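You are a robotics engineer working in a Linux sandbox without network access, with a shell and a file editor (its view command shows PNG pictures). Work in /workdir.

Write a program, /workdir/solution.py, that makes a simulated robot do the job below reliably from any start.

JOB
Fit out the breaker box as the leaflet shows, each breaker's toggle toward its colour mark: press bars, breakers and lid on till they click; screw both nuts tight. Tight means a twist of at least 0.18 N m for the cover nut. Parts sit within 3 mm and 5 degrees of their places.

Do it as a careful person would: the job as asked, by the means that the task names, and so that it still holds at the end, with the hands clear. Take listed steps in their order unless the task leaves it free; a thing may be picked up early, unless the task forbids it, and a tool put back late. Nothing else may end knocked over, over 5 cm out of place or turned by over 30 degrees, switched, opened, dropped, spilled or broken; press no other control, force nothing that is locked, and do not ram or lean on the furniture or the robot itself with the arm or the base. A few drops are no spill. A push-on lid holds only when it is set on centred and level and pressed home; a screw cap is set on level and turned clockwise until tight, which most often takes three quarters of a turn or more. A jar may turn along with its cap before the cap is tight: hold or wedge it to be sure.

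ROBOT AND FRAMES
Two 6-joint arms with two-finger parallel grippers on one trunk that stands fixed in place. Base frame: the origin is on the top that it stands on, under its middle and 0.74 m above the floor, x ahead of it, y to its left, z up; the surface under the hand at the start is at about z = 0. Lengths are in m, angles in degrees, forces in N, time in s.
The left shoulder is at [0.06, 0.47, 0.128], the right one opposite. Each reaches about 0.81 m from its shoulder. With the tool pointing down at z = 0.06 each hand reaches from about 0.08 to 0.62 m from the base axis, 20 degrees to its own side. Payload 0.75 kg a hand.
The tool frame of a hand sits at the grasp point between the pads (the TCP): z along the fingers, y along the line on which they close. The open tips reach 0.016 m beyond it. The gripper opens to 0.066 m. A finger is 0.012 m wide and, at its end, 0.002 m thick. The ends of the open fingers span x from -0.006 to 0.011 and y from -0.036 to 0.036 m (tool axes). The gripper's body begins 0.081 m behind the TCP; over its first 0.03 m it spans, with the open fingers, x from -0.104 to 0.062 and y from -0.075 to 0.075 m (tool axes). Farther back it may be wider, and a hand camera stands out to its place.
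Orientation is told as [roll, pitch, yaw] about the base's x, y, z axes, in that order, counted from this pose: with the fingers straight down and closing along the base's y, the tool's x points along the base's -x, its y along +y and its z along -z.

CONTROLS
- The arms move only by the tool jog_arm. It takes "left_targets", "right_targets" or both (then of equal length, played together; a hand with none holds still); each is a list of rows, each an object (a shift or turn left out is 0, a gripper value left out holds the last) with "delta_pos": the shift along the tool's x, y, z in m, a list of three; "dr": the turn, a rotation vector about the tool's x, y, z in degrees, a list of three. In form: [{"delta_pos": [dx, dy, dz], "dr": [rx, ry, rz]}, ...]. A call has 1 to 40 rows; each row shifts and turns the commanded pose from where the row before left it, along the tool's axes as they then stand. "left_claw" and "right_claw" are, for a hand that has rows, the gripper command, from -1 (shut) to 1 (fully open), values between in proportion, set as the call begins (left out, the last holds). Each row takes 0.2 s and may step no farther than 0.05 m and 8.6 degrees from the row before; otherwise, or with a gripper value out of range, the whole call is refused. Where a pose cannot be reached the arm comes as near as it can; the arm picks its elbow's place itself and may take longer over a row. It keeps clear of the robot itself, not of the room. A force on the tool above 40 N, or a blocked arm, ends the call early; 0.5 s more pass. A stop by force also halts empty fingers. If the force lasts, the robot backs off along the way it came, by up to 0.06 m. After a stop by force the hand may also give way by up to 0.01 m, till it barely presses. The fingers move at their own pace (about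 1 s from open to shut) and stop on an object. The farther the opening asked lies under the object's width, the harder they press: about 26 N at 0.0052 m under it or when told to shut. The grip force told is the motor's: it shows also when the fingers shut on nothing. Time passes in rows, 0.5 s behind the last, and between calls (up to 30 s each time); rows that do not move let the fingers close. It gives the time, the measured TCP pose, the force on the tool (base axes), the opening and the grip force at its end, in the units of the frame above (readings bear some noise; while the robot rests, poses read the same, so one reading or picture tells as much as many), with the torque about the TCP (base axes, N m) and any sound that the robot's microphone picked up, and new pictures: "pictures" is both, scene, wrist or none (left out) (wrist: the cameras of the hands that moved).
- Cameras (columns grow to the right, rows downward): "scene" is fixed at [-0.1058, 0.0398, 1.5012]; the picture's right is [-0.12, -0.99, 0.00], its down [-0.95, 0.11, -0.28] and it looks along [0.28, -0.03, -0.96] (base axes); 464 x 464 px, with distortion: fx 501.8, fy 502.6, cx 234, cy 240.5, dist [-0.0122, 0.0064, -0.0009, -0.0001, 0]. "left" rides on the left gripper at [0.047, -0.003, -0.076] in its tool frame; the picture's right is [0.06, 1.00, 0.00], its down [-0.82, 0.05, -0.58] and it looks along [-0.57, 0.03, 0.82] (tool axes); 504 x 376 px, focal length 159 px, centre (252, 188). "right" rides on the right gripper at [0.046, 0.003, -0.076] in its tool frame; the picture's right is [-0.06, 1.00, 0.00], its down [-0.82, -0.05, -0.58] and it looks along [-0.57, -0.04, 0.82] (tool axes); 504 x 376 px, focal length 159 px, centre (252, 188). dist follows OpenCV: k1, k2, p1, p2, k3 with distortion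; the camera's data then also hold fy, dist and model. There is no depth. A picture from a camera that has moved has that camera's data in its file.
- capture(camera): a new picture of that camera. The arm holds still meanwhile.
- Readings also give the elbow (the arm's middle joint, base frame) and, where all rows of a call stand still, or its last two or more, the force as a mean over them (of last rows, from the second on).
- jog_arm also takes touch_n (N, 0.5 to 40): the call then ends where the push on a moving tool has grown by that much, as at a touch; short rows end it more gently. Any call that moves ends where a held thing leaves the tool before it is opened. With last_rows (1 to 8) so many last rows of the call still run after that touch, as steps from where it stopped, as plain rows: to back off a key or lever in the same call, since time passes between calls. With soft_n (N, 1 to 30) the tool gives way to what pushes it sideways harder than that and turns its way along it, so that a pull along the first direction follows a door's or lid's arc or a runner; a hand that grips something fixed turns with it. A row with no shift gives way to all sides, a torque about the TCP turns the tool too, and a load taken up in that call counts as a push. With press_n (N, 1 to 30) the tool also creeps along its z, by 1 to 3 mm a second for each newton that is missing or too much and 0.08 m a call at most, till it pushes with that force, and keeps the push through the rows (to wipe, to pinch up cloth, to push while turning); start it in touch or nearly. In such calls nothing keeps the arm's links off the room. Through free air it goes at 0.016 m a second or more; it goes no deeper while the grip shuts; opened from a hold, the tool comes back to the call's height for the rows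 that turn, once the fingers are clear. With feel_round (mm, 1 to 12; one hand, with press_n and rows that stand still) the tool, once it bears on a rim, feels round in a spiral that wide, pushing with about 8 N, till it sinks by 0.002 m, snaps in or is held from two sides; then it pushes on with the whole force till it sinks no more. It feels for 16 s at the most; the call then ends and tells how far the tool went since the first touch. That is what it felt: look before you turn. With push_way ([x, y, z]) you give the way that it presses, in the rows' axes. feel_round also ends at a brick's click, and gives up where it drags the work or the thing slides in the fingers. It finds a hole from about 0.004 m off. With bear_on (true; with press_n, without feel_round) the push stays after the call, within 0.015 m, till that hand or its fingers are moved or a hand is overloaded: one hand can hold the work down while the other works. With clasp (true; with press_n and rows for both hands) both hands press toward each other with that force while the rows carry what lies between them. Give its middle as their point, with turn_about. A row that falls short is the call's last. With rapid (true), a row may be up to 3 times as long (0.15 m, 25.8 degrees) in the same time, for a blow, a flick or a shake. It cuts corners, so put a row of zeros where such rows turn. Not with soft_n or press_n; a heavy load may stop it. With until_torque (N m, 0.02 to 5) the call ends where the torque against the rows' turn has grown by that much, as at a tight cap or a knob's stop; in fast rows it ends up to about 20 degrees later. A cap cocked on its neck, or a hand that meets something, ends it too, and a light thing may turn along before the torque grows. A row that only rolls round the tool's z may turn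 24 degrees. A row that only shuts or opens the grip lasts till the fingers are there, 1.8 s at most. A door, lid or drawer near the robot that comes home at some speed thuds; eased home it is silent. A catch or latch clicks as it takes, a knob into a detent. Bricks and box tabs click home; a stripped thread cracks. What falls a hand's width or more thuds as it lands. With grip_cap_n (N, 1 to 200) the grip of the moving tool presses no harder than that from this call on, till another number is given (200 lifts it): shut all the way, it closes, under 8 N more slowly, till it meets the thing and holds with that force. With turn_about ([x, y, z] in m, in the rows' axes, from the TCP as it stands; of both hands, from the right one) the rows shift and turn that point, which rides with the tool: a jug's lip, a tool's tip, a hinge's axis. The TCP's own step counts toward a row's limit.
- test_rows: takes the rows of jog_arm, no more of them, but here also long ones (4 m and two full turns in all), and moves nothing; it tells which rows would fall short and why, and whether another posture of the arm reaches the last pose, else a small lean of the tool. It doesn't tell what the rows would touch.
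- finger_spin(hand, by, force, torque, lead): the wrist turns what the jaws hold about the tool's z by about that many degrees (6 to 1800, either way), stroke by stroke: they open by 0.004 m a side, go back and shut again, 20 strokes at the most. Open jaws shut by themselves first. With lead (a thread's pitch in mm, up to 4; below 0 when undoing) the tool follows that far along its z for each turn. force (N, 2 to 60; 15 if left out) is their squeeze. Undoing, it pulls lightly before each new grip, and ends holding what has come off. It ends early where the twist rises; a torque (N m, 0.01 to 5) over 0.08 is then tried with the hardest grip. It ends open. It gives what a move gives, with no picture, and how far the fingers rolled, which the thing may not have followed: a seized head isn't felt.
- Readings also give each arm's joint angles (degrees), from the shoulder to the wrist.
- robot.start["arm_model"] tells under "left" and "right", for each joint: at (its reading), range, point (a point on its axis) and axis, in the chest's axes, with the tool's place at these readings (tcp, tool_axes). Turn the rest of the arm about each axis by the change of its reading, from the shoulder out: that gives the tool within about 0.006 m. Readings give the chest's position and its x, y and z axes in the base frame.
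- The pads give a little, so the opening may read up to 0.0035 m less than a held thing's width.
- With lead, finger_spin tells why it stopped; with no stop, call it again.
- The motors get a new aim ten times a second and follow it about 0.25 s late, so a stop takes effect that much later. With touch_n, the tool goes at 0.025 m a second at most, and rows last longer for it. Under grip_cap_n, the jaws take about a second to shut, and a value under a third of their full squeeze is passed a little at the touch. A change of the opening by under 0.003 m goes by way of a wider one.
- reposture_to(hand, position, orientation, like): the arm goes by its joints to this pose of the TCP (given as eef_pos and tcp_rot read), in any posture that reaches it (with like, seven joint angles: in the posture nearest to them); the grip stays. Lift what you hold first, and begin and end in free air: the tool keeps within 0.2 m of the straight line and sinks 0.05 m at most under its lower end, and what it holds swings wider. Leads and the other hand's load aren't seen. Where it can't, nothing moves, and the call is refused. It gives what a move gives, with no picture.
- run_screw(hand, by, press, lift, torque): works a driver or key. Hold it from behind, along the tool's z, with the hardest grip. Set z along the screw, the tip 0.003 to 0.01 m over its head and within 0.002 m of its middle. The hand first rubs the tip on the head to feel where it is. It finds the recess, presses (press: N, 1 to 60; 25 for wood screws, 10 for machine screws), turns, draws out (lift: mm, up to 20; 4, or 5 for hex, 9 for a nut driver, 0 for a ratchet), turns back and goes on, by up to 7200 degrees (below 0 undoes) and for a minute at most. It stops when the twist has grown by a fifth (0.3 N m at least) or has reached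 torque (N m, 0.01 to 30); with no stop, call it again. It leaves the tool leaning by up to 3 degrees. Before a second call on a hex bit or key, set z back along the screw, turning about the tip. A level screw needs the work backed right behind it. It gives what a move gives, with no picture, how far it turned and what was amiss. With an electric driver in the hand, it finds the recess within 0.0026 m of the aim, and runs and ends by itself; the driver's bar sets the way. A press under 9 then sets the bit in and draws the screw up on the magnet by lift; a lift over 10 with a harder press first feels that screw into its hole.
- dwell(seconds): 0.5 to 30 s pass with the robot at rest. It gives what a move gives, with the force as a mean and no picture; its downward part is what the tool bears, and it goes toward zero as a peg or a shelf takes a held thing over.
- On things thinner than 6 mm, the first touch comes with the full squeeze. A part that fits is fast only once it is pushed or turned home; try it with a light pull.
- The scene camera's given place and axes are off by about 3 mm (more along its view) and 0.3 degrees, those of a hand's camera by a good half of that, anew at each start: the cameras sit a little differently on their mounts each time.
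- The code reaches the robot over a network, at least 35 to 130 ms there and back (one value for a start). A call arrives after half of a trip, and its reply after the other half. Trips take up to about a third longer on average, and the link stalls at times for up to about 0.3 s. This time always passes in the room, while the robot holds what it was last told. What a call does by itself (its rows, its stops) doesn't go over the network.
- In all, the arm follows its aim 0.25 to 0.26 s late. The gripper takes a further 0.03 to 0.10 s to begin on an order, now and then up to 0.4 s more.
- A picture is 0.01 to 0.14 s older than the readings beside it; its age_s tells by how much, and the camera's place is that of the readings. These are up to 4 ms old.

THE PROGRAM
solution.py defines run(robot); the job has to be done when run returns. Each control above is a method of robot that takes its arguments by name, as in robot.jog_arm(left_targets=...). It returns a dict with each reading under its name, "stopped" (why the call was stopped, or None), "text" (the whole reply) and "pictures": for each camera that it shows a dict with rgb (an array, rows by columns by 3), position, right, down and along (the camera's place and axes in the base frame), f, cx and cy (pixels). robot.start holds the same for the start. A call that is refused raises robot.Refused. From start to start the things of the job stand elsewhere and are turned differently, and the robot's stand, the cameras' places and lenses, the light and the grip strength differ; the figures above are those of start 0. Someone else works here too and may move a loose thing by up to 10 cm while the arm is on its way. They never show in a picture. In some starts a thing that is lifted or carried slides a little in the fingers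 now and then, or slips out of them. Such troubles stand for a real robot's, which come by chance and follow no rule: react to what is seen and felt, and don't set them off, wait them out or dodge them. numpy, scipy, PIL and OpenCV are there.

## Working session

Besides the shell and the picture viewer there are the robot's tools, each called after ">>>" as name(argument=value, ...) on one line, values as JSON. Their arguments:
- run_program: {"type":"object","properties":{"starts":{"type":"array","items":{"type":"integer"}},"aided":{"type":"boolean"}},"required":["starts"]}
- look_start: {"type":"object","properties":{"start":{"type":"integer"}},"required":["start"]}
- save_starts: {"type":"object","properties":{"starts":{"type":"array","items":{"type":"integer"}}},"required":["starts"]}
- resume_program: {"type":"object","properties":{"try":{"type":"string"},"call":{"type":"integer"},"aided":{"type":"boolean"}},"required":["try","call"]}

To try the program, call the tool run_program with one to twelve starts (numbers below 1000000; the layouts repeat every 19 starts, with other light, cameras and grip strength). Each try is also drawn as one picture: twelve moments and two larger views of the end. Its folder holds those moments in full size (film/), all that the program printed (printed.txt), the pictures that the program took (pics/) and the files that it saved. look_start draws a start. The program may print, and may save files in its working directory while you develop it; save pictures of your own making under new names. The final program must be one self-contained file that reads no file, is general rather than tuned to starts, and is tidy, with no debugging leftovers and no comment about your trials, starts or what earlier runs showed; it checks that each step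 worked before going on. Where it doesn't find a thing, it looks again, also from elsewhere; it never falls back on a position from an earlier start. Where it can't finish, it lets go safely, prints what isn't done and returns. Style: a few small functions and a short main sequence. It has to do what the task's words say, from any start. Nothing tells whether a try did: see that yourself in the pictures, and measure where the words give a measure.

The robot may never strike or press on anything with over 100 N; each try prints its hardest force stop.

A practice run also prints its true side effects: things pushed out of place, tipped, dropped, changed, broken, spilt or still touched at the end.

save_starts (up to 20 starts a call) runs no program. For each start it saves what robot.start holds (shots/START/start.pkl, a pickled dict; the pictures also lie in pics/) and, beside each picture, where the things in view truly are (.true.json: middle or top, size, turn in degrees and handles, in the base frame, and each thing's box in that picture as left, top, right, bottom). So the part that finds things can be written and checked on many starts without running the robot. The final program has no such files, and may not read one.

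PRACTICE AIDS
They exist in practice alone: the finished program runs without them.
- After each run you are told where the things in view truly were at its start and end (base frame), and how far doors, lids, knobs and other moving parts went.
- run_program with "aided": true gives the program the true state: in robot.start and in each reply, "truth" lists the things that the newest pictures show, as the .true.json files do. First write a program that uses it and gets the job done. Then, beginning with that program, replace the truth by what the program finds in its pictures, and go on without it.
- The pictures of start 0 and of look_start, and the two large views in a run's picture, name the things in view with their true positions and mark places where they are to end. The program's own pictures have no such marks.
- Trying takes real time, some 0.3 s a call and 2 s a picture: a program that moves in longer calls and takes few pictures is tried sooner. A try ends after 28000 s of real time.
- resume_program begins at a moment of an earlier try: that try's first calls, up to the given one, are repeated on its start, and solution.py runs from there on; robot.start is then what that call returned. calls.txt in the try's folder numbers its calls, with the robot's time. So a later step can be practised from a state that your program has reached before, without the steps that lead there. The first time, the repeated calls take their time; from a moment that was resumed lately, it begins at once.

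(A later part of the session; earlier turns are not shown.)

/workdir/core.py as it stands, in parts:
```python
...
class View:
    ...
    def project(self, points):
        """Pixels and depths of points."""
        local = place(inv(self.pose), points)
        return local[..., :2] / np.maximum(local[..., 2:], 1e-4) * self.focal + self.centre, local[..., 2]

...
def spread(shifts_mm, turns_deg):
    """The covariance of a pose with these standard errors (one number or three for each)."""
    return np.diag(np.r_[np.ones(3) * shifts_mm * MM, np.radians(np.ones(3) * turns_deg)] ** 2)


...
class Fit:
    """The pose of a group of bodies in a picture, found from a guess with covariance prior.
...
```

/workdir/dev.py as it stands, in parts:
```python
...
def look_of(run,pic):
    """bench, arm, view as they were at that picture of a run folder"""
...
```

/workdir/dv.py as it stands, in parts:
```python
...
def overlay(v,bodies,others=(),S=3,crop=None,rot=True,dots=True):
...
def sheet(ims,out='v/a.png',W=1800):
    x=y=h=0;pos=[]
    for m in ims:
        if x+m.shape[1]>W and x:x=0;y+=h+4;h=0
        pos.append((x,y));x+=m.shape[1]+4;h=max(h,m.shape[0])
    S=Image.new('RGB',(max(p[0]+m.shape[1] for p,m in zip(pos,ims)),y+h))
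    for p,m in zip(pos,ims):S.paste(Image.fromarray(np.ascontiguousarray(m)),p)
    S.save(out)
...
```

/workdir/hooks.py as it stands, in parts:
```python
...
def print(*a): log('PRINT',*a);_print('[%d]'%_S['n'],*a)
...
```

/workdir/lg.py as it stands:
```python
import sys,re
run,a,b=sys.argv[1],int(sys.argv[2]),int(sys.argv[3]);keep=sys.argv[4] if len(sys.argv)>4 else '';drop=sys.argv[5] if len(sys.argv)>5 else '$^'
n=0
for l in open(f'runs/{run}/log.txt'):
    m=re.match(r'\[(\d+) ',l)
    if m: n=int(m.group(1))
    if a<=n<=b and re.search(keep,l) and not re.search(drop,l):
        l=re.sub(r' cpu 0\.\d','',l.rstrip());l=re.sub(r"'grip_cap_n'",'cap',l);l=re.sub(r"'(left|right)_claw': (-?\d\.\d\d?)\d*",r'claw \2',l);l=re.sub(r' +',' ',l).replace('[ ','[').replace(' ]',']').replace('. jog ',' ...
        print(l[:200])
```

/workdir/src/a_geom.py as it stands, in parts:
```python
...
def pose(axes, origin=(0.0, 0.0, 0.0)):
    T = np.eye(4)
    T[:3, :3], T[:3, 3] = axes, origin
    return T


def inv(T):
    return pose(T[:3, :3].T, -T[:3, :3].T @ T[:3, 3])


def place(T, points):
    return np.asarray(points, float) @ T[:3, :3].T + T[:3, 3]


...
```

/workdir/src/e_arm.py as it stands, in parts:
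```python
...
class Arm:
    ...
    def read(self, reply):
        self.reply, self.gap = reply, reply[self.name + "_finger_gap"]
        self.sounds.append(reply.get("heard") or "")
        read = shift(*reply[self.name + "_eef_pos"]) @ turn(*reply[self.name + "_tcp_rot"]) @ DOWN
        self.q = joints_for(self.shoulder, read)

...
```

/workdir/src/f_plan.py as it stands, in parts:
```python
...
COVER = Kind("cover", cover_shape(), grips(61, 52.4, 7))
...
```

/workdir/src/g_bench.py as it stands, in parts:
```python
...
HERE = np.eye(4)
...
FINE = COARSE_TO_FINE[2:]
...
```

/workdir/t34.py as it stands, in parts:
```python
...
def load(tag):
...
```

```bash
cd /workdir; python3 lg.py 018_start21 0 745 'STEP|PRINT|plan|sink|look_at_seat|HEARD|STOPPED|search|> press' '> (look|sea|take)' | cut -c1-150
```

```text
[69 117] < search [] cpu 57.7
[69 117] ==== STEP 0 earth bar open 0 cpu 63
[69 117] < plan earth bar right cost 6.5 lean 15 w 12 final True from [486.4 -45.6 8] yaw 2.3 tilt 3.9 to [249.6 72.5 13] yaw -0.1 tilt 0.0 cpu 3.9
[90 176] r 6 [244.4 80.1 42] F [-0 -2 12] Tz 0.05 gap 11.1 HEARD snap
[90 176] < sink h 0.0 off [0.4 0.3 1.9] [0.3 -0.1 0]
[92 178] ==== STEP 1 neutral bar open 0 cpu 68
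[92 178] < plan neutral bar left cost 2.6 lean 10 w 12 final True from [534.5 154.1 7.3] yaw -107.3 tilt 0.9 to [249.5 -27.5 13] yaw 179.9 tilt 0.0
[115 211] l 4 [244 -29.8 40.9] F [-3 9 10] Tz 0.05 gap 11.1 HEARD snap
[115 211] < sink h 0.0 off [-0.2 -0.6 0.1] [0.2 0.2 -0.1]
[117 214] ==== STEP 2 main block open 0 cpu 70
[117 214] < plan main block right cost 1.5 lean 25 w 45 final True from [504.8 -411 9] yaw 46.9 tilt 0.6 to [317.6 86.2 16.4] yaw -0.1 tilt 0.0
[138 248] r 6 [313.9 90.2 83.9] F [4 2 8] Tz 0.26 gap 44.8 HEARD snap
[138 248] < sink h 0.0 off [-0.1 0.5 0.8] [0.2 -0.2 -0.1]
[140 251] ==== STEP 3 blue breaker open 0 cpu 71
[140 251] < plan blue breaker right cost 1.8 lean 20 w 45 final True from [300.9 -371.3 10.9] yaw -0.1 tilt 0.0 to [317.6 58.9 16.4] yaw -0.1 tilt 0.0
[164 282] r 4 [313.4 62 85.9] F [-2 -5 9] Tz -0.05 gap 44.4 HEARD snap
[164 282] < sink h 0.0 off [-0.2 1 0.4] [0.1 0.1 -0]
[166 285] ==== STEP 4 red breaker open 0 cpu 73
[166 285] < plan red breaker right cost 1.6 lean 15 w 45 final True from [446.7 -253.3 9.3] yaw -0.1 tilt 0.4 to [317.6 40.7 16.4] yaw -0.1 tilt 0.0
[190 314] r 5 [312.9 44.3 83.7] F [3 4 6] Tz 0.04 gap 44.4 HEARD snap
[190 314] < sink h 0.0 off [-0.2 1.4 0.4] [0.5 0 -0]
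[192 317] ==== STEP 5 yellow breaker open 0 cpu 75
[192 317] < plan yellow breaker right cost 1.5 lean 15 w 45 final True from [301.3 -251.6 10.6] yaw -0.2 tilt 0.6 to [317.5 22.5 16.4] yaw -0.1 tilt 0
[212 342] r 5 [313 26.8 85.4] F [3 1 8] Tz 0.21 gap 44.4 HEARD snap
[212 342] < sink h 0.0 off [0.2 1.1 0.4] [-0.1 -0.2 -0.2]
[214 345] ==== STEP 6 yellow breaker open 0 cpu 78
[214 345] < plan yellow breaker right cost 1.4 lean 15 w 45 final True from [446.6 -312.6 9.2] yaw -0.2 tilt 0.1 to [317.5 4.3 16.4] yaw -0.1 tilt 0.0
[234 371] r 6 [313.1 8.6 84.1] F [3 2 12] Tz 0.12 gap 44.4 HEARD snap
[234 371] < sink h 0.0 off [0.3 1.5 0.6] [0.3 -0.2 0.3]
[236 374] ==== STEP 7 blue breaker open 0 cpu 80
[236 374] < plan blue breaker right cost 1.4 lean 15 w 45 final True from [446.8 -191.8 9.1] yaw -0.0 tilt 0.2 to [317.5 -13.9 16.4] yaw -0.1 tilt 0.0
[254 395] r 1 [313.4 -10.2 90.8] F [1 1 -0] Tz 0.03 gap 44.4 HEARD pop
[258 399] r 5 [312.8 -12.9 84.9] F [1 1 6] Tz 0.17 gap 44.4 HEARD snap
[258 399] < sink h 0.0 off [-0.1 -0.5 0.2] [0 -0.1 -0.1]
[260 402] > press yellow breaker
[266 408] r 4 [321.1 6.8 105.2] F [-6 -9 12] Tz -0.1 gap 0.0 HEARD snap
[267 410] ==== STEP 8 red breaker open 0 cpu 82
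[267 410] < plan red breaker right cost 1.4 lean 10 w 45 final True from [302.2 -311.6 10.1] yaw -0.1 tilt 0.2 to [317.5 -32.1 16.4] yaw -0.1 tilt 0.0
[285 436] r 5 [312.9 -35.4 81.4] F [1 1 13] Tz 0.12 gap 44.4 HEARD snap
[285 436] < sink h 0.0 off [-0.3 1.1 0.2] [0 0 -0]
[287 439] ==== STEP 9 yellow breaker open 0 cpu 84
[287 439] < plan yellow breaker right cost 1.3 lean 10 w 45 final True from [302.4 -191 9.8] yaw -0.3 tilt 0.2 to [317.5 -50.3 16.4] yaw -0.1 tilt 0.0
[306 461] r 6 [312.5 -55.1 96] F [0 1 2] Tz 0.04 gap 44.4 HEARD pop, pop
[308 464] r 6 [312.8 -54.8 80.8] F [-1 -2 10] Tz -0.03 gap 44.4 HEARD snap
[308 464] < sink h 0.0 off [0.2 0.1 0.4] [0.2 -0.1 -0.1]
[310 467] > press red breaker
[315 472] r 5 [320 -36.9 101.7] F [0 -4 12] Tz 0.15 gap 0.0 HEARD snap
[316 474] > press blue breaker
[321 479] r 4 [321.8 -18.3 101.9] F [1 -2 9] Tz 0.14 gap 0.0 HEARD snap
[322 480] ==== STEP 10 comb open 0 cpu 86
[322 480] < plan comb left cost 19.5 lean 25 w 6 final True from [514.2 23.9 8.1] yaw 0.1 tilt 1.8 to [357.5 22.4 50] yaw -0.1 tilt 0.0 cpu 1.4
[347 512] < sink h 0.6 off [-0.5 1 0.6] [0.1 -0 -0]
[350 516] l 5 [353.4 30.3 126.1] F [1 -0 -4] Tz 0.05 gap 11.1 HEARD pop
[354 521] < look_at_seat 0.49 [-0.2 0.3 -0.1] [0.1 -0.5 0.1] | true-est [-2.5 2.6 1.5] yaw 0 tilt 0
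[354 521] > press yellow breaker
[362 532] l 5 [319.3 30.4 129.8] F [-0 -1 -4] Tz 0.04 gap 0.0 HEARD pop
[362 532] > press yellow breaker
[367 537] l 4 [323.5 30.8 103.8] F [-2 2 10] Tz -0.11 gap 0.0 HEARD snap
[368 539] > press red breaker
[373 544] l 4 [321.9 48.5 103.5] F [0 -1 8] Tz -0.1 gap 0.0 HEARD snap
[374 546] ==== STEP 11 cover open 0 cpu 91
[374 546] < plan cover left cost 1.3 lean 5 w 52 final True from [363.2 438.8 7.7] yaw -93.0 tilt 0.4 to [317.5 22.5 22.5] yaw 179.9 tilt 0.0
[402 586] < sink h 0.0 off [-0.6 1.1 -0.2] [0.3 0.1 -0]
[407 591] < look_at_seat 0.87 [-0.3 0.6 1.1] [-0.1 0.1 0.1] | true-est [-2.5 2.5 0.2] yaw -180 tilt 0
[407 591] ==== STEP 12 nut open 0 cpu 94
[407 591] < plan nut left cost 4.9 lean 0 w 25 final True from [509.6 202.7 6.8] yaw -179.6 tilt 0.0 to [317.7 147.5 86.6] yaw -150.1 tilt 0.0 cpu 3.1
[429 617] < sink h 1.7 off [0.3 -0.7 1.7] [-0.4 -0.2 -0]
[434 627] < look_at_seat 0.53 [0 0.9 -1.1] [-0.7 -0 -0.3] | true-est [-2.7 2.5 0.4] yaw 32 tilt 0
[463 682] l 14 {'until_torque': 0.15} [310.6 147.5 98.6] F [5 -5 1] Tz 0.09 gap 23.3 HEARD pop
[473 704] l 14 {'until_torque': 0.15} [310.2 147.7 98.7] F [-0 0 0] Tz -0.16 gap 23.7 STOPPED stopped in row 14 (left hand): the torque grew by the am
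[478 715] l 16 {'until_torque': 0.27} [312.1 153.1 98.6] F [0 -0 0] Tz -0.18 gap 23.3 STOPPED stopped in row 11 (left hand): the torque grew by the am
[483 721] < look_at_seat 0.57 [-0.6 1 -6.5] [-0.3 -0.3 -0.1] | true-est [-3.7 3.5 -5.6] yaw 10 tilt 0
[483 721] > press main block
[488 727] l 5 [318.7 89 102.2] F [0 -1 10] Tz -0.03 gap 0.0 HEARD snap
[489 728] l 4 [319.8 88.7 128.3] F [-0 -1 -3] Tz 0.01 gap 0.0 HEARD pop
[489 728] > press main block
[494 734] l 5 [317.8 89.2 102.3] F [1 2 12] Tz -0.06 gap 0.0 HEARD snap
[495 735] l 4 [316.3 89.6 127.5] F [1 -0 -4] Tz -0.02 gap 0.0 HEARD pop
[495 735] > press main block
[500 740] l 5 [319.9 88.9 102.3] F [0 0 11] Tz -0.07 gap 0.0 HEARD snap
[501 742] l 4 [320.7 88.3 129.4] F [-0 1 -4] Tz -0.02 gap 0.0 HEARD pop
[501 742] > press main block
[506 747] l 5 [317.6 89.1 102.2] F [-1 1 12] Tz -0.05 gap 0.0 HEARD snap
[507 748] l 4 [316.3 91.2 128] F [-1 0 -3] Tz 0.01 gap 0.0 HEARD pop
[507 748] > press main block
[512 754] l 5 [318.9 88.7 102.1] F [0 2 14] Tz -0.08 gap 0.0 HEARD snap
[513 755] l 4 [318.3 88.6 126.3] F [0 0 -4] Tz 0.02 gap 0.0 HEARD pop
[513 755] > press blue breaker
[521 765] > press red breaker
[530 775] l 4 [319.2 49.7 128.3] F [0 0 -4] Tz 0.08 gap 0.0 HEARD pop
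[530 775] > press red breaker
[535 780] l 4 [320.8 48.8 103.3] F [0 3 10] Tz -0.16 gap 0.0 HEARD snap
[536 781] > press yellow breaker
[546 792] > press yellow breaker
[554 801] > press blue breaker
[562 811] > press red breaker
[567 816] l 4 [321 -23.8 103.8] F [0 1 9] Tz -0.1 gap 0.0 HEARD pop
[568 817] l 4 [320.7 -23.3 103.6] F [1 0 17] Tz 0.01 gap 0.0 HEARD snap
[569 819] > press yellow breaker
[579 830] > press main block
[584 836] l 5 [318.9 88.4 102.4] F [0 2 12] Tz -0.05 gap 0.0 HEARD snap
[585 837] l 4 [318.8 89 127.6] F [0 0 -4] Tz 0.01 gap 0.0 HEARD pop
[585 837] > press main block
[590 842] l 4 [318.1 88.6 102.1] F [-0 1 14] Tz -0.09 gap 0.0 HEARD snap
[591 844] l 4 [318.8 88.9 127.8] F [1 1 -4] Tz 0.0 gap 0.0 HEARD pop
[591 844] > press main block
[596 849] l 4 [317.9 87.5 102.1] F [0 -1 10] Tz -0.04 gap 0.0 HEARD snap
[597 850] l 4 [318 88.1 129] F [-1 1 -4] Tz 0.01 gap 0.0 HEARD pop
[597 850] > press main block
[602 855] l 4 [318.5 88.4 102.2] F [0 1 10] Tz -0.01 gap 0.0 HEARD snap
[603 857] l 4 [319.2 88.8 128.5] F [0 0 -3] Tz -0.01 gap 0.0 HEARD pop
[603 857] > press main block
[608 862] l 4 [319.3 88.3 102.1] F [-0 0 13] Tz -0.08 gap 0.0 HEARD snap
[609 863] l 4 [319.3 88.5 127.7] F [0 0 -3] Tz 0.05 gap 0.0 HEARD pop
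[609 863] > press blue breaker
[618 874] l 4 [323.3 68.5 128.7] F [0 0 -4] Tz 0.07 gap 0.0 HEARD pop
[618 874] > press blue breaker
[623 879] l 4 [322.3 67.6 103.1] F [-0 5 14] Tz -0.12 gap 0.0 HEARD snap
[624 880] > press red breaker
[633 890] > press yellow breaker
[641 900] l 5 [320.7 30.2 129.4] F [-1 -0 -3] Tz 0.08 gap 0.0 HEARD pop
[641 900] > press yellow breaker
[646 905] l 4 [322.1 30 103.4] F [-1 2 12] Tz -0.15 gap 0.0 HEARD snap
[647 906] > press yellow breaker
[655 916] l 5 [322.4 11 131.3] F [1 1 -4] Tz 0.07 gap 0.0 HEARD pop
[655 916] > press yellow breaker
[660 921] l 4 [321.8 12 103.9] F [-0 4 13] Tz -0.13 gap 0.0 HEARD snap
[661 922] > press blue breaker
[671 933] l 5 [321.9 -7 129.1] F [0 0 -4] Tz 0.07 gap 0.0 HEARD pop
[671 933] > press blue breaker
[678 940] l 3 [322.6 -6.2 104] F [1 1 11] Tz -0.11 gap 0.0 HEARD snap
[679 941] > press red breaker
[687 950] l 5 [320.4 -22.7 131.2] F [-0 -1 -4] Tz 0.02 gap 0.0 HEARD pop
[687 950] > press red breaker
[691 955] l 5 [321.1 -24.4 104.1] F [0 2 12] Tz -0.13 gap 0.0 HEARD snap
[692 956] > press yellow breaker
[706 975] !! look_at_seat the nut does not sit in its place
[706 975] PRINT Mishap: the nut does not sit in its place.
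[729 1009] < search []
[729 1009] < plan nut left cost 1.2 lean 0 w 25 final True from [317.7 147.5 80.1] yaw -90.1 tilt 0.0 to [317.7 147.5 86.6] yaw -150.1 tilt 0.0 cpu 1.
[741 1029] l 12 [315 141.4 149.2] F [1 -2 2] Tz -0.05 gap 0.0 STOPPED stopped in row 11 (left hand): the held thing left the tool; the commanded pose 
[741 1029] PRINT Mishap: the nut is no longer held as it was.
```

```bash
cd /workdir; python3 lg.py 018_start21 434 482 '^\[\d+ \d+\] +\. jog' | cut -c1-105; cat > t39.py <<'EOF'
exec(open('dev.py').read())
run='018_start21';L=pickle.load(open(f'runs/{run}/looks.pkl','rb'));ims=[]
for l in L:
    if l['n'] in (407,434,483,485,491,524,705):
        b,a,v=look_of(run,l['pic']);cov=next(t for t in b.things if t.kind is COVER);rail=[t for t in b.things if t.step and t.step.lane]
        others=[(t.kind.shape,t.pose) for t in rail]
        fc=Fit(v,[(COVER.shape,HERE)],cov.pose,spread(2,1),others);o=[]
        for t in rail:
            f=Fit(v,[(t.kind.shape,HERE)],fc.pose@inv(cov.pose)@t.pose,spread(.7,1),[(COVER.shape,fc.pose)]+[x for x in others if x[1] is not t.pose],FINE)
            top=lambda T:place(T,[0,0,.0655]);o.append('%s/%.2f'%((1e3*(top(f.pose)-top(fc.pose@inv(cov.pose)@t.pose))).round(1),f.score))
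        print(l['n'],'%.2f'%fc.score,' '.join(o[:3]+o[-2:]),[(t['name'][:9],t['centre'],t['yaw'],t['tilt']) for t in b.truth if t['name'] in('breaker box cover','main breaker block','breaker box back')])
        if l['n'] in(407,483,485,491):
            uv=v.project(place(rail[0].pose,[0,0,.066]))[0].astype(int).clip(70,v.size-70);ims.append(overlay(v,[(COVER.shape,fc.pose)],S=4,crop=(*(uv-70),*(uv+70)),dots=False))
sheet(ims,W=1200)
EOF
python3 t39.py
```

```text
[435 629] l 4 {claw 0.21} [310.5 148.1 125] F [1 -1 4] Tz 0.0 gap 40.0
[436 630] l 1 [312.1 146.9 122.5] F [-2 1 0] Tz -0.06 gap 40.0
[437 631] l 1 [311.6 147.3 121.3] F [1 -1 2] Tz -0.01 gap 40.0
[438 632] l 4 [310.6 146.9 100.3] F [0 -0 3] Tz 0.02 gap 40.0
[439 633] l 1 [310.5 147 100] F [2 -0 2] Tz 0.05 gap 40.0
[440 635] l 3 {claw -1.0} [310.7 147.5 99.7] F [1 -3 6] Tz 0.0 gap 24.1
[441 638] l 14 {'until_torque': 0.15} [309.6 147.6 98.7] F [-1 -0 5] Tz 0.05 gap 23.3
[442 639] l 3 {claw 0.21} [310.4 148.3 98.7] F [0 -2 4] Tz 0.0 gap 40.3
[443 643] l 14 [309.9 148.8 98.7] F [-1 -0 2] Tz 0.03 gap 40.3
[444 643] l 1 [312.4 147.3 99.7] F [-5 6 -0] Tz -0.03 gap 40.3
[445 645] l 3 {claw -1.0} [312.6 147.1 99.8] F [-6 7 1] Tz -0.05 gap 23.7
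[446 648] l 14 {'until_torque': 0.15} [312.1 146.7 99] F [-5 6 0] Tz 0.07 gap 23.3
[447 650] l 3 {claw 0.21} [313.5 146.3 98.8] F [-2 0 1] Tz 0.01 gap 40.3
[448 653] l 14 [315.3 146.8 99.2] F [-2 2 -1] Tz -0.02 gap 40.3
[449 654] l 1 [313 148.3 98.7] F [6 -6 1] Tz -0.04 gap 40.3
[450 655] l 1 [311.7 148.7 98.8] F [5 -4 2] Tz 0.0 gap 40.0
[451 656] l 3 {claw -1.0} [310.3 148.9 98.7] F [4 -3 -0] Tz -0.02 gap 24.1
[452 660] l 14 {'until_torque': 0.15} [309.6 147.9 98.6] F [6 -4 0] Tz 0.0 gap 23.3
[453 662] l 3 {claw 0.21} [308.2 149.1 98.9] F [3 -3 -0] Tz -0.01 gap 40.3
[454 665] l 14 [308 149 99] F [3 -3 -0] Tz 0.0 gap 40.3
[455 666] l 1 [310 148.9 100] F [-3 4 -1] Tz 0.0 gap 40.3
[456 667] l 1 [312.4 148 100.7] F [-3 4 -1] Tz 0.02 gap 40.3
[457 668] l 3 {claw -1.0} [312.1 147.1 101.1] F [-4 4 0] Tz 0.08 gap 23.7
[458 672] l 14 {'until_torque': 0.15} [312.6 147 100.2] F [-1 1 3] Tz 0.03 gap 23.3
[459 673] l 3 {claw 0.21} [313.1 147.1 100.2] F [-2 2 -0] Tz 0.03 gap 40.3
[460 676] l 14 [314 146.7 100.2] F [-1 1 1] Tz -0.05 gap 40.3
[461 677] l 1 [312 147.6 98.7] F [4 -5 2] Tz -0.08 gap 40.3
[462 678] l 3 {claw -1.0} [311.7 147.9 98.6] F [5 -7 3] Tz -0.04 gap 24.4
[463 682] l 14 {'until_torque': 0.15} [310.6 147.5 98.6] F [5 -5 1] Tz 0.09 gap 23.3 HEARD pop
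[464 684] l 3 {claw 0.21} [310.1 148 98.6] F [1 -1 -1] Tz 0.04 gap 40.3
[465 687] l 14 [309.3 148.1 98.7] F [2 -2 -0] Tz -0.01 gap 40.3
[466 688] l 1 [310.9 148.1 98.8] F [-4 2 -1] Tz -0.05 gap 40.3
[467 689] l 3 {claw -1.0} [311.7 147.3 99.9] F [-4 3 0] Tz 0.07 gap 24.1
[468 693] l 14 {'until_torque': 0.15} [312.7 147.1 99.5] F [-2 2 0] Tz 0.04 gap 23.7
[469 694] l 3 {claw 0.21} [312.8 146.9 99.6] F [-2 2 -1] Tz -0.02 gap 40.0
[470 698] l 14 [313.6 146.5 100.5] F [-1 0 -1] Tz -0.03 gap 40.0
[471 698] l 1 [312.3 147.4 99.2] F [4 -4 -0] Tz -0.03 gap 40.0
[472 700] l 3 {claw -1.0} [311.6 148 99] F [3 -3 -0] Tz 0.04 gap 24.4
[473 704] l 14 {'until_torque': 0.15} [310.2 147.7 98.7] F [-0 0 0] Tz -0.16 gap 23.7 STOPPED stopped in 
[474 706] l 3 {claw 0.21} [310.1 147.5 98.8] F [0 0 -1] Tz -0.01 gap 40.3
[475 709] l 13 [310.7 147.8 98.7] F [0 -0 1] Tz -0.01 gap 40.3
[476 710] l 1 [310.3 148.8 98.6] F [6 -8 3] Tz 0.0 gap 40.3
[477 711] l 3 {claw -1.0} [310 150.2 98.6] F [5 -8 1] Tz 0.04 gap 25.2
[478 715] l 16 {'until_torque': 0.27} [312.1 153.1 98.6] F [0 -0 0] Tz -0.18 gap 23.3 STOPPED stopped in 
[479 717] l 3 {claw 0.21} [312.2 153.1 98.7] F [-0 1 -1] Tz -0.01 gap 40.3
[480 718] l 2 [311.9 153.2 98.7] F [2 -2 1] Tz -0.02 gap 40.3
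[481 719] l 5 [311.7 147.4 139] F [1 0 -4] Tz -0.02 gap 40.3
[482 721] l 3 {claw 1.0} [310.5 146.5 140.7] F [0 -2 -3] Tz 0.0 gap 65.9
407 0.84 [ 0.5 -1.2  0. ]/0.48 [ 0.7 -1.1  0.2]/0.50 [ 0.5 -1.1  0.1]/0.54 [ 0.4 -0.6  0.2]/0.42 [ 0.3 -0.8 -0.4]/0.54 [('breaker b', [0.315, 0.025, 0.059], 90.0, 0), ('main brea', [0.315, 0.088, 0.054], -90.0, 0), ('breaker b', [0.315, 0.025, 0.052], -90.0, 0)]
434 0.83 [0. 0. 0.]/0.00 [0. 0. 0.]/0.00 [0. 0. 0.]/0.00 [ 0.4 -0.1  0.1]/0.31 [ 0.3 -0.6 -0.2]/0.72 [('breaker b', [0.315, 0.026, 0.059], 90.0, 0), ('main brea', [0.315, 0.089, 0.054], -90.0, 0), ('breaker b', [0.315, 0.025, 0.052], -90.0, 0)]
483 0.82 [0. 0. 0.]/0.00 [0. 0. 0.]/0.00 [0. 0. 0.]/0.00 [-0.7 -0.4  0.3]/0.43 [-0.8 -0.8 -0.3]/0.68 [('breaker b', [0.315, 0.027, 0.059], 90.0, 0), ('main brea', [0.314, 0.09, 0.054], -90.0, 0), ('breaker b', [0.314, 0.026, 0.052], -90.0, 0)]
485 0.89 [-0.8 -0.9  0. ]/0.57 [0. 0. 0.]/0.00 [-0.7 -0.8  0.3]/0.58 [-0.9 -0.2  0.2]/0.45 [-1.  -0.5 -0.5]/0.56 [('breaker b', [0.315, 0.027, 0.059], 90.0, 0), ('main brea', [0.314, 0.09, 0.054], -90.0, 0), ('breaker b', [0.314, 0.026, 0.052], -90.0, 0)]
491 0.87 [-0.8 -0.9 -0. ]/0.60 [0. 0. 0.]/0.00 [-0.7 -0.8  0.4]/0.61 [-0.8 -0.2  0.2]/0.42 [-1.  -0.4 -0.4]/0.56 [('breaker b', [0.315, 0.027, 0.059], 90.0, 0), ('main brea', [0.314, 0.09, 0.054], -90.0, 0), ('breaker b', [0.314, 0.026, 0.052], -90.0, 0)]
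705 0.85 [-0.5 -0.9 -0.2]/0.60 [-0.4 -1.3  0. ]/0.58 [-0.5 -1.  -0.1]/0.61 [-0.2 -0.6 -0.1]/0.47 [0. 0. 0.]/0.00 [('breaker b', [0.315, 0.025, 0.059], 90.0, 0), ('main brea', [0.314, 0.088, 0.054], -90.0, 0), ('breaker b', [0.314, 0.024, 0.052], -90.0, 0)]
```

View /workdir/v/a.png

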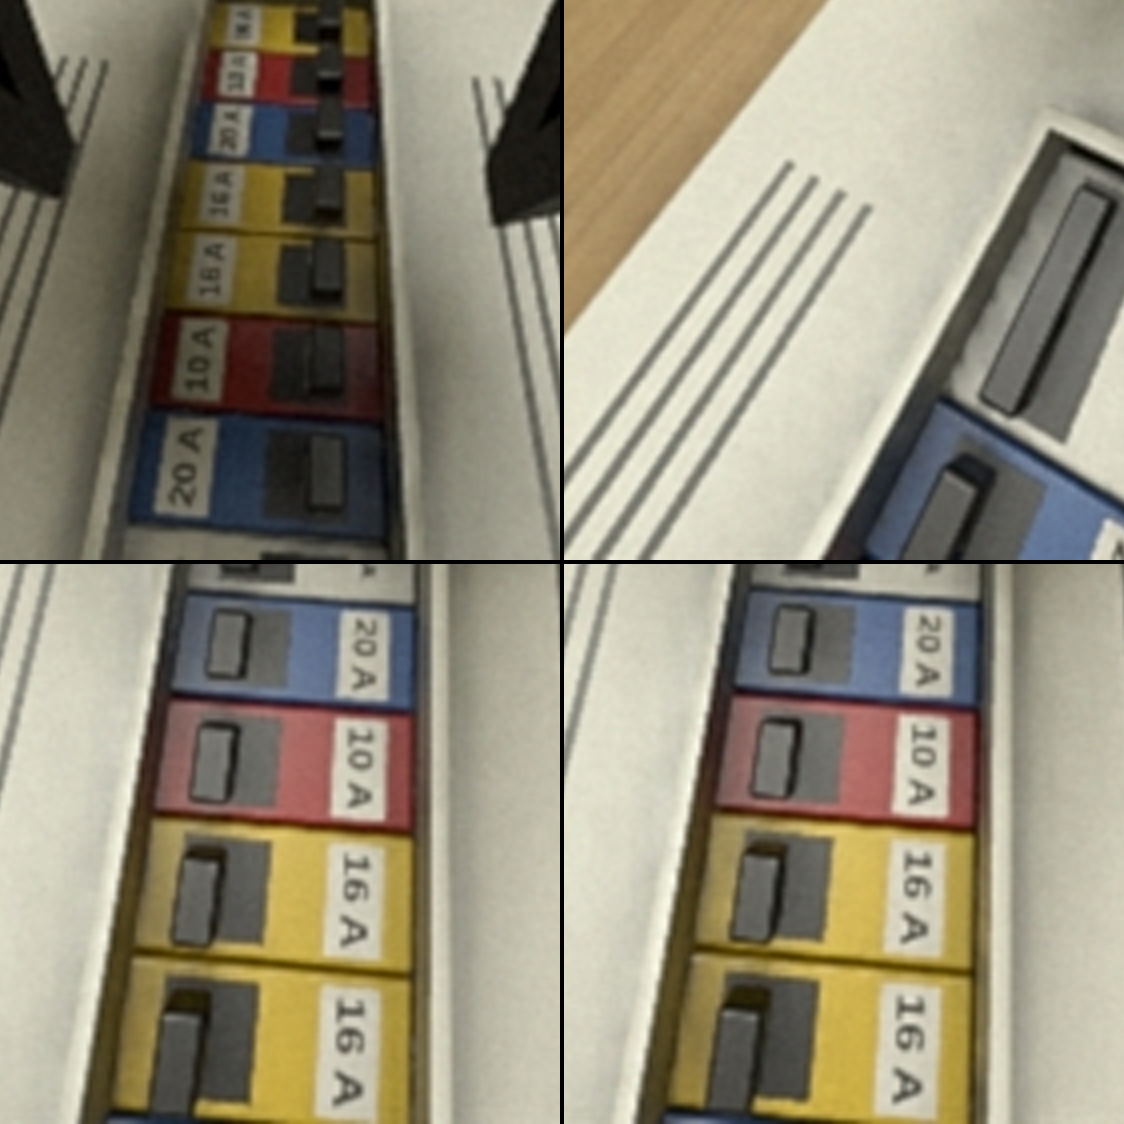

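```bash
cd /workdir; ls; wc -l src/*; cat hooks.py; cat build.py; cat ed.py; cat lg.py
```

```text
ba0.py
boxposes.pkl
build.py
core.py
dev.py
dev0.py
dv.py
dv2.py
ed.py
exp.py
exp2.py
exp3.py
hooks.py
lg.py
models_dev.py
mont.py
o1.txt
o2.txt
old
pics
play.npy
r36.sh
runs
shots
solution.py
src
start0
t1.py
t10.py
t11.py
t12.py
t13.py
t14.py
t15.py
t16.py
t17.py
t18.py
t19.py
t2.py
t20.py
t21.py
t22.py
t23.py
t24.py
t25.py
t26.py
t27.py
t28.py
t29.py
t3.py
t30.py
t31.py
t32.py
t33.py
t34.py
t35.py
t36.py
t37.py
t38.py
t39.py
t4.py
t5.py
t6.py
t7.py
t8.py
t9.py
tab.py
v
  113 src/a_geom.py
   61 src/b_solid.py
   94 src/c2_search.py
  200 src/c_vision.py
   79 src/d_shapes.py
  214 src/e_arm.py
  137 src/f_plan.py
  222 src/g_bench.py
  386 src/h_job.py
 1506 total
# ---- dev hooks
import pickle,time,traceback,os,sys
np.set_printoptions(suppress=True,linewidth=250,precision=2)
_L=open('log.txt','a',buffering=1);_S=dict(n=0,clock=0.,depth=0,truth=[],looks=[],bench=None,pic=0,t0=time.process_time())
def log(*a):
    _L.write('[%d %.0f] '%(_S['n'],_S['clock'])+' '*_S['depth']+' '.join(map(str,a))+'\n')
_print=print
def print(*a): log('PRINT',*a);_print('[%d]'%_S['n'],*a)
_NAMES={'earth terminal bar':BARS[0],'neutral terminal bar':BARS[1],'main breaker block':MAIN,'twenty amp breaker':BREAKERS[BLUE],'ten amp breaker':BREAKERS[RED],'sixteen amp breaker':BREAKERS[YELLOW],'busbar comb':COMB,'breaker box cover':COVER,'cover nut':NUT,'window lid':LID}
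def _f(s): return '%s %s'%((s[:3]*1e3).round(1),np.degrees(s[3:]).round(1))
def _p(T): return '%s yaw %.1f tilt %.1f'%((T[:3,3]*1e3).round(1),heading(T),np.degrees(np.arccos(np.clip(abs(T[2,2]),0,1))))
def _tr(th):
    c=place(th.pose,[0,0,th.kind.shape.high[2]/2]);L=[t for t in _S['truth'] if _NAMES.get(t['name']) is th.kind]
    if not L: return ''
    t=min(L,key=lambda t:np.linalg.norm(c-t['centre']));return '| true-est %s yaw %.0f tilt %.0f'%(((t['centre']-c)*1e3).round(1),(t['yaw']+90+180)%360-180,t['tilt'])
def _snap(b):
    sh={id(v):k for k,v in globals().items() if isinstance(v,Shape)}
    return dict(sounds=list(b.sounds),miscount=b.miscount,box=b.box,surveys=b.surveys,busy=b.busy and b.busy.name,fixed=[(sh[id(s)],T) for s,T in b.fixed],
      things=[{**t.__dict__,'kind':KINDS.index(t.kind),'step':t.step and STEPS.index(t.step)} for t in b.things],
      arms=[{**{k:v for k,v in a.__dict__.items() if k not in('robot','sounds','reply')},'load':a.load and b.things.index(a.load)} for a in b.arms],n=_S['n'],clock=_S['clock'])
def _restore(b,d):
    b.sounds[:]=d.get('sounds',['snap']*sum(t['step'] is not None and KINDS[t['kind']].button is not None for t in d['things']));b.miscount=d.get('miscount',0);b.box,b.surveys=d['box'],d['surveys'];b.fixed=[(globals()[k],T) for k,T in d['fixed']];b.things=[]
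    for t in d['things']:
        th=Thing(KINDS[t['kind']],t['pose']);th.__dict__.update({**t,'kind':th.kind,'step':None if t['step'] is None else STEPS[t['step']]});b.things.append(th)
    for a,s in zip(b.arms,d['arms']): a.__dict__.update({**s,'load':None if s['load'] is None else b.things[s['load']]})
    b.busy=next((a for a in b.arms if a.name==d['busy']),None)
class _Proxy:
    def __init__(s,r): s.r=r;s.start=r.start;s.Refused=r.Refused
    def __getattr__(s,name):
        def call(**k):
            _S['n']+=1;r=getattr(s.r,name)(**k);_S['clock']=r.get('clock',_S['clock'])
            if r.get('truth'): _S['truth']=r['truth']
            if name=='capture': _S['pic']+=1
            else:
                h='left' if 'left_targets' in k or k.get('hand')=='left' else 'right'
                log('.',name[:3],h[0],len(k.get(h+'_targets',[])),{a:b for a,b in k.items() if 'targets' not in a} or '',(np.array(r[h+'_eef_pos'])*1e3).round(1),'F',np.array(r[h+'_ft_force']).round(0),'Tz',r[h+'_torque'][2],'gap %.1f'%(r[h+'_finger_gap']*1e3),*(['HEARD',r['heard']] if r.get('heard') else []),*(['STOPPED',r['stopped']] if r.get('stopped') else []))
            return r
        return call
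def _wrap(owner,name,pre=None,post=None):
    f=owner[name] if isinstance(owner,dict) else getattr(owner,name)
    def g(*a,**k):
        if pre is not False: log('>',name,pre(*a,**k) if pre else '')
        _S['depth']+=1;t=time.process_time()
        try: r=f(*a,**k)
        except Mishap as e: log('!!',name,e);raise
        finally: _S['depth']-=1
        if post: log('<',name,post(r,*a,**k),'cpu %.1f'%(time.process_time()-t))
        return r
    if isinstance(owner,dict): owner[name]=g
    else: setattr(owner,name,g)
_fi=Fit.__init__
def _fit(s,*a,**k): _fi(s,*a,**k);_S['fit']=s
Fit.__init__=_fit
_bi=Bench.__init__
def _binit(s,*a): _bi(s,*a);_S['bench']=s
Bench.__init__=_binit
_look=Arm.look
def _lk(s):
    v=_look(s);_S['looks'].append(dict(_snap(_S['bench']),pic=_S['pic'],arm=s.name,pose=v.pose,truth=_S['truth']));log('look pic',_S['pic'],s.name,_p(s.tool()));return v
Arm.look=_lk
_G=globals();_M=[]
_jog=Arm.jog
def _jg(s,commands,touching=False,**k):
    m=dict(n=_S['n']+1,arm=s.name,q0=s.q,play0=s.play,strain0=s.strain,cmd=np.array([joints_for(s.shoulder,c) for c in commands[-3:]]),rows=len(commands),touch=touching,load=s.load and s.load.kind.name,goal=_S.pop('goal',None),by=sys._getframe(2).f_code.co_name)
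    try: return _jog(s,commands,touching,**k)
    finally: m['q1']=s.q;m['stop']=s.reply['stopped'];_M.append(m)
Arm.jog=_jg
_ca=Arm.commands_along
def _cal(s,poses,pushes): _S['goal']=s.joints(poses[-1]);return _ca(s,poses,pushes)
Arm.commands_along=_cal
def _stock(r,b,*a): return 'missing %s\n'%[k.name for k in KINDS if b.missing(k)]+'\n'.join('      STOCK %s %s %s'%(t.kind.name,_p(t.pose),_tr(t)) for t in b.things if not t.step)
_idf=identify
def identify(v,m,kind,g,o):
    r=_idf(v,m,kind,g,o)
    if r[0]>.1: log('ident',kind.name,'%.2f'%r[0],_p(r[1]))
    return r
_wrap(Bench,'find_box',None,lambda r,b:_p(b.box))
_wrap(Bench,'calibrate',None,lambda r,b,a:'')
_sb=Bench.sight_box
def _sight(b,arm,view):
    T=arm.tool();r=_sb(b,arm,view);log('sight',r,'%.2f n%d'%(_S['fit'].score,_S['fit'].count),_f(step_between(T,arm.tool())));return r
Bench.sight_box=_sight
_wrap(Bench,'take_stock',lambda b,near=None:near,_stock)
_wrap(Bench,'search',None,lambda r,b,v:[k.name for k in KINDS if b.missing(k)])
_wrap(Arm,'settle',False,lambda r,a,T,*x,**k:'%s %s'%(r,_f(step_between(T,a.tool()))))
_wrap(_G,'plan',False,lambda m,*a:'%s %s cost %.1f lean %.0f w %.0f final %s from %s to %s'%(m.thing.kind.name,m.arm.name,m.cost,np.degrees(np.arccos(-m.grip.tool[2,2])),m.grip.width*1e3,m.final,_p(m.start),_p(m.end)))
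_rf=refit
def refit(b,v,th,prior):
    T=th.pose;r=_rf(b,v,th,prior);log('refit',th.kind.name,'%.2f (%.2f)'%(r,_S['fit'].score),_f(step_between(T,th.pose)),_tr(th));return r
_wrap(_G,'check_hold',False,lambda f,b,a,v,d:'d%.1f %.2f n%d %s %s'%(d,f.score,f.count,_f(step_between(inv(a.tool())@a.load.pose,inv(a.tool())@f.pose)),_tr(a.load)))
_wrap(_G,'pick_up',None,lambda r,*a:r)
_wrap(_G,'sink',False,lambda r,b,a,aim:'h %.1f off %s'%(r*1e3,_f(step_between(aim,a.tool()@a.hold))))
_wrap(_G,'insert',None,lambda r,*a:r)
_wrap(_G,'look_at_seat',None,lambda T,b,a,th,*x:'%.2f %s %s'%(_S['fit'].score,_f(step_between(th.pose,T)),_tr(th)))
_wrap(_G,'twist',False,lambda r,*a:r)
for _k in('set_down','let_go','take_aim','get_clear','screw_tight'): _wrap(_G,_k)
_wrap(_G,'press',lambda b,t:t.kind.name)
_ds=do_step
def do_step(b,step):
    k=STEPS.index(step);log('==== STEP',k,step.kind.name,'open',b.open_latches(),'cpu %.0f'%(time.process_time()-_S['t0']));pickle.dump(_snap(b),open('ck%d.pkl'%k,'wb'));_ds(b,step)
_run=run
def run(robot):
    try:
        if os.path.exists('/workdir/resume.txt'):
            f,*rest=open('/workdir/resume.txt').read().split();d=pickle.load(open(f,'rb'));k=int(f.split('ck')[-1][:-4]);_S['n']=d['n']
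            Bench.find_box=lambda b:_restore(b,d);Bench.calibrate=lambda b,a:None;ts=Bench.take_stock
            def once(b,*a): Bench.take_stock=ts
            Bench.take_stock=once;ds=_G['do_step'];last=int(rest[0]) if rest else 99
            _G['do_step']=lambda b,s:ds(b,s) if k<=STEPS.index(s)<=last else None
        _run(_Proxy(robot));log('==== END cpu %.0f'%(time.process_time()-_S['t0']))
    except Exception:
        log('CRASH',traceback.format_exc());_print(traceback.format_exc()[-600:])
    finally: pickle.dump(_S['looks'],open('looks.pkl','wb'));pickle.dump(_M,open('moves.pkl','wb'))
import glob,sys
s=''.join(open(f).read() for f in ['src/%s.py'%n for n in 'a_geom b_solid c_vision c2_search d_shapes e_arm f_plan g_bench h_job'.split()])
open('core.py','w').write(s)
open('solution.py','w').write(s+(''.join('\n\n'+open(f).read() for f in sys.argv[1:])))
print(len(s.splitlines()),'lines')
def sub(f,*pairs):
    s=open('src/'+f+'.py').read()
    for a,b in zip(pairs[::2],pairs[1::2]):
        assert s.count(a)==1,(f,a,s.count(a))
        s=s.replace(a,b)
    open('src/'+f+'.py','w').write(s)
def cut(f,a,b,new):
    s=open('src/'+f+'.py').read();i=s.index(a);j=s.index(b,i) if b else len(s)
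    open('src/'+f+'.py','w').write(s[:i]+new+s[j:])
import sys,re
run,a,b=sys.argv[1],int(sys.argv[2]),int(sys.argv[3]);keep=sys.argv[4] if len(sys.argv)>4 else '';drop=sys.argv[5] if len(sys.argv)>5 else '$^'
n=0
for l in open(f'runs/{run}/log.txt'):
    m=re.match(r'\[(\d+) ',l)
    if m: n=int(m.group(1))
    if a<=n<=b and re.search(keep,l) and not re.search(drop,l):
        l=re.sub(r' cpu 0\.\d','',l.rstrip());l=re.sub(r"'grip_cap_n'",'cap',l);l=re.sub(r"'(left|right)_claw': (-?\d\.\d\d?)\d*",r'claw \2',l);l=re.sub(r' +',' ',l).replace('[ ','[').replace(' ]',']').replace('. jog ','').replace('. ',' ').replace('.]',']')
        print(l[:200])
```

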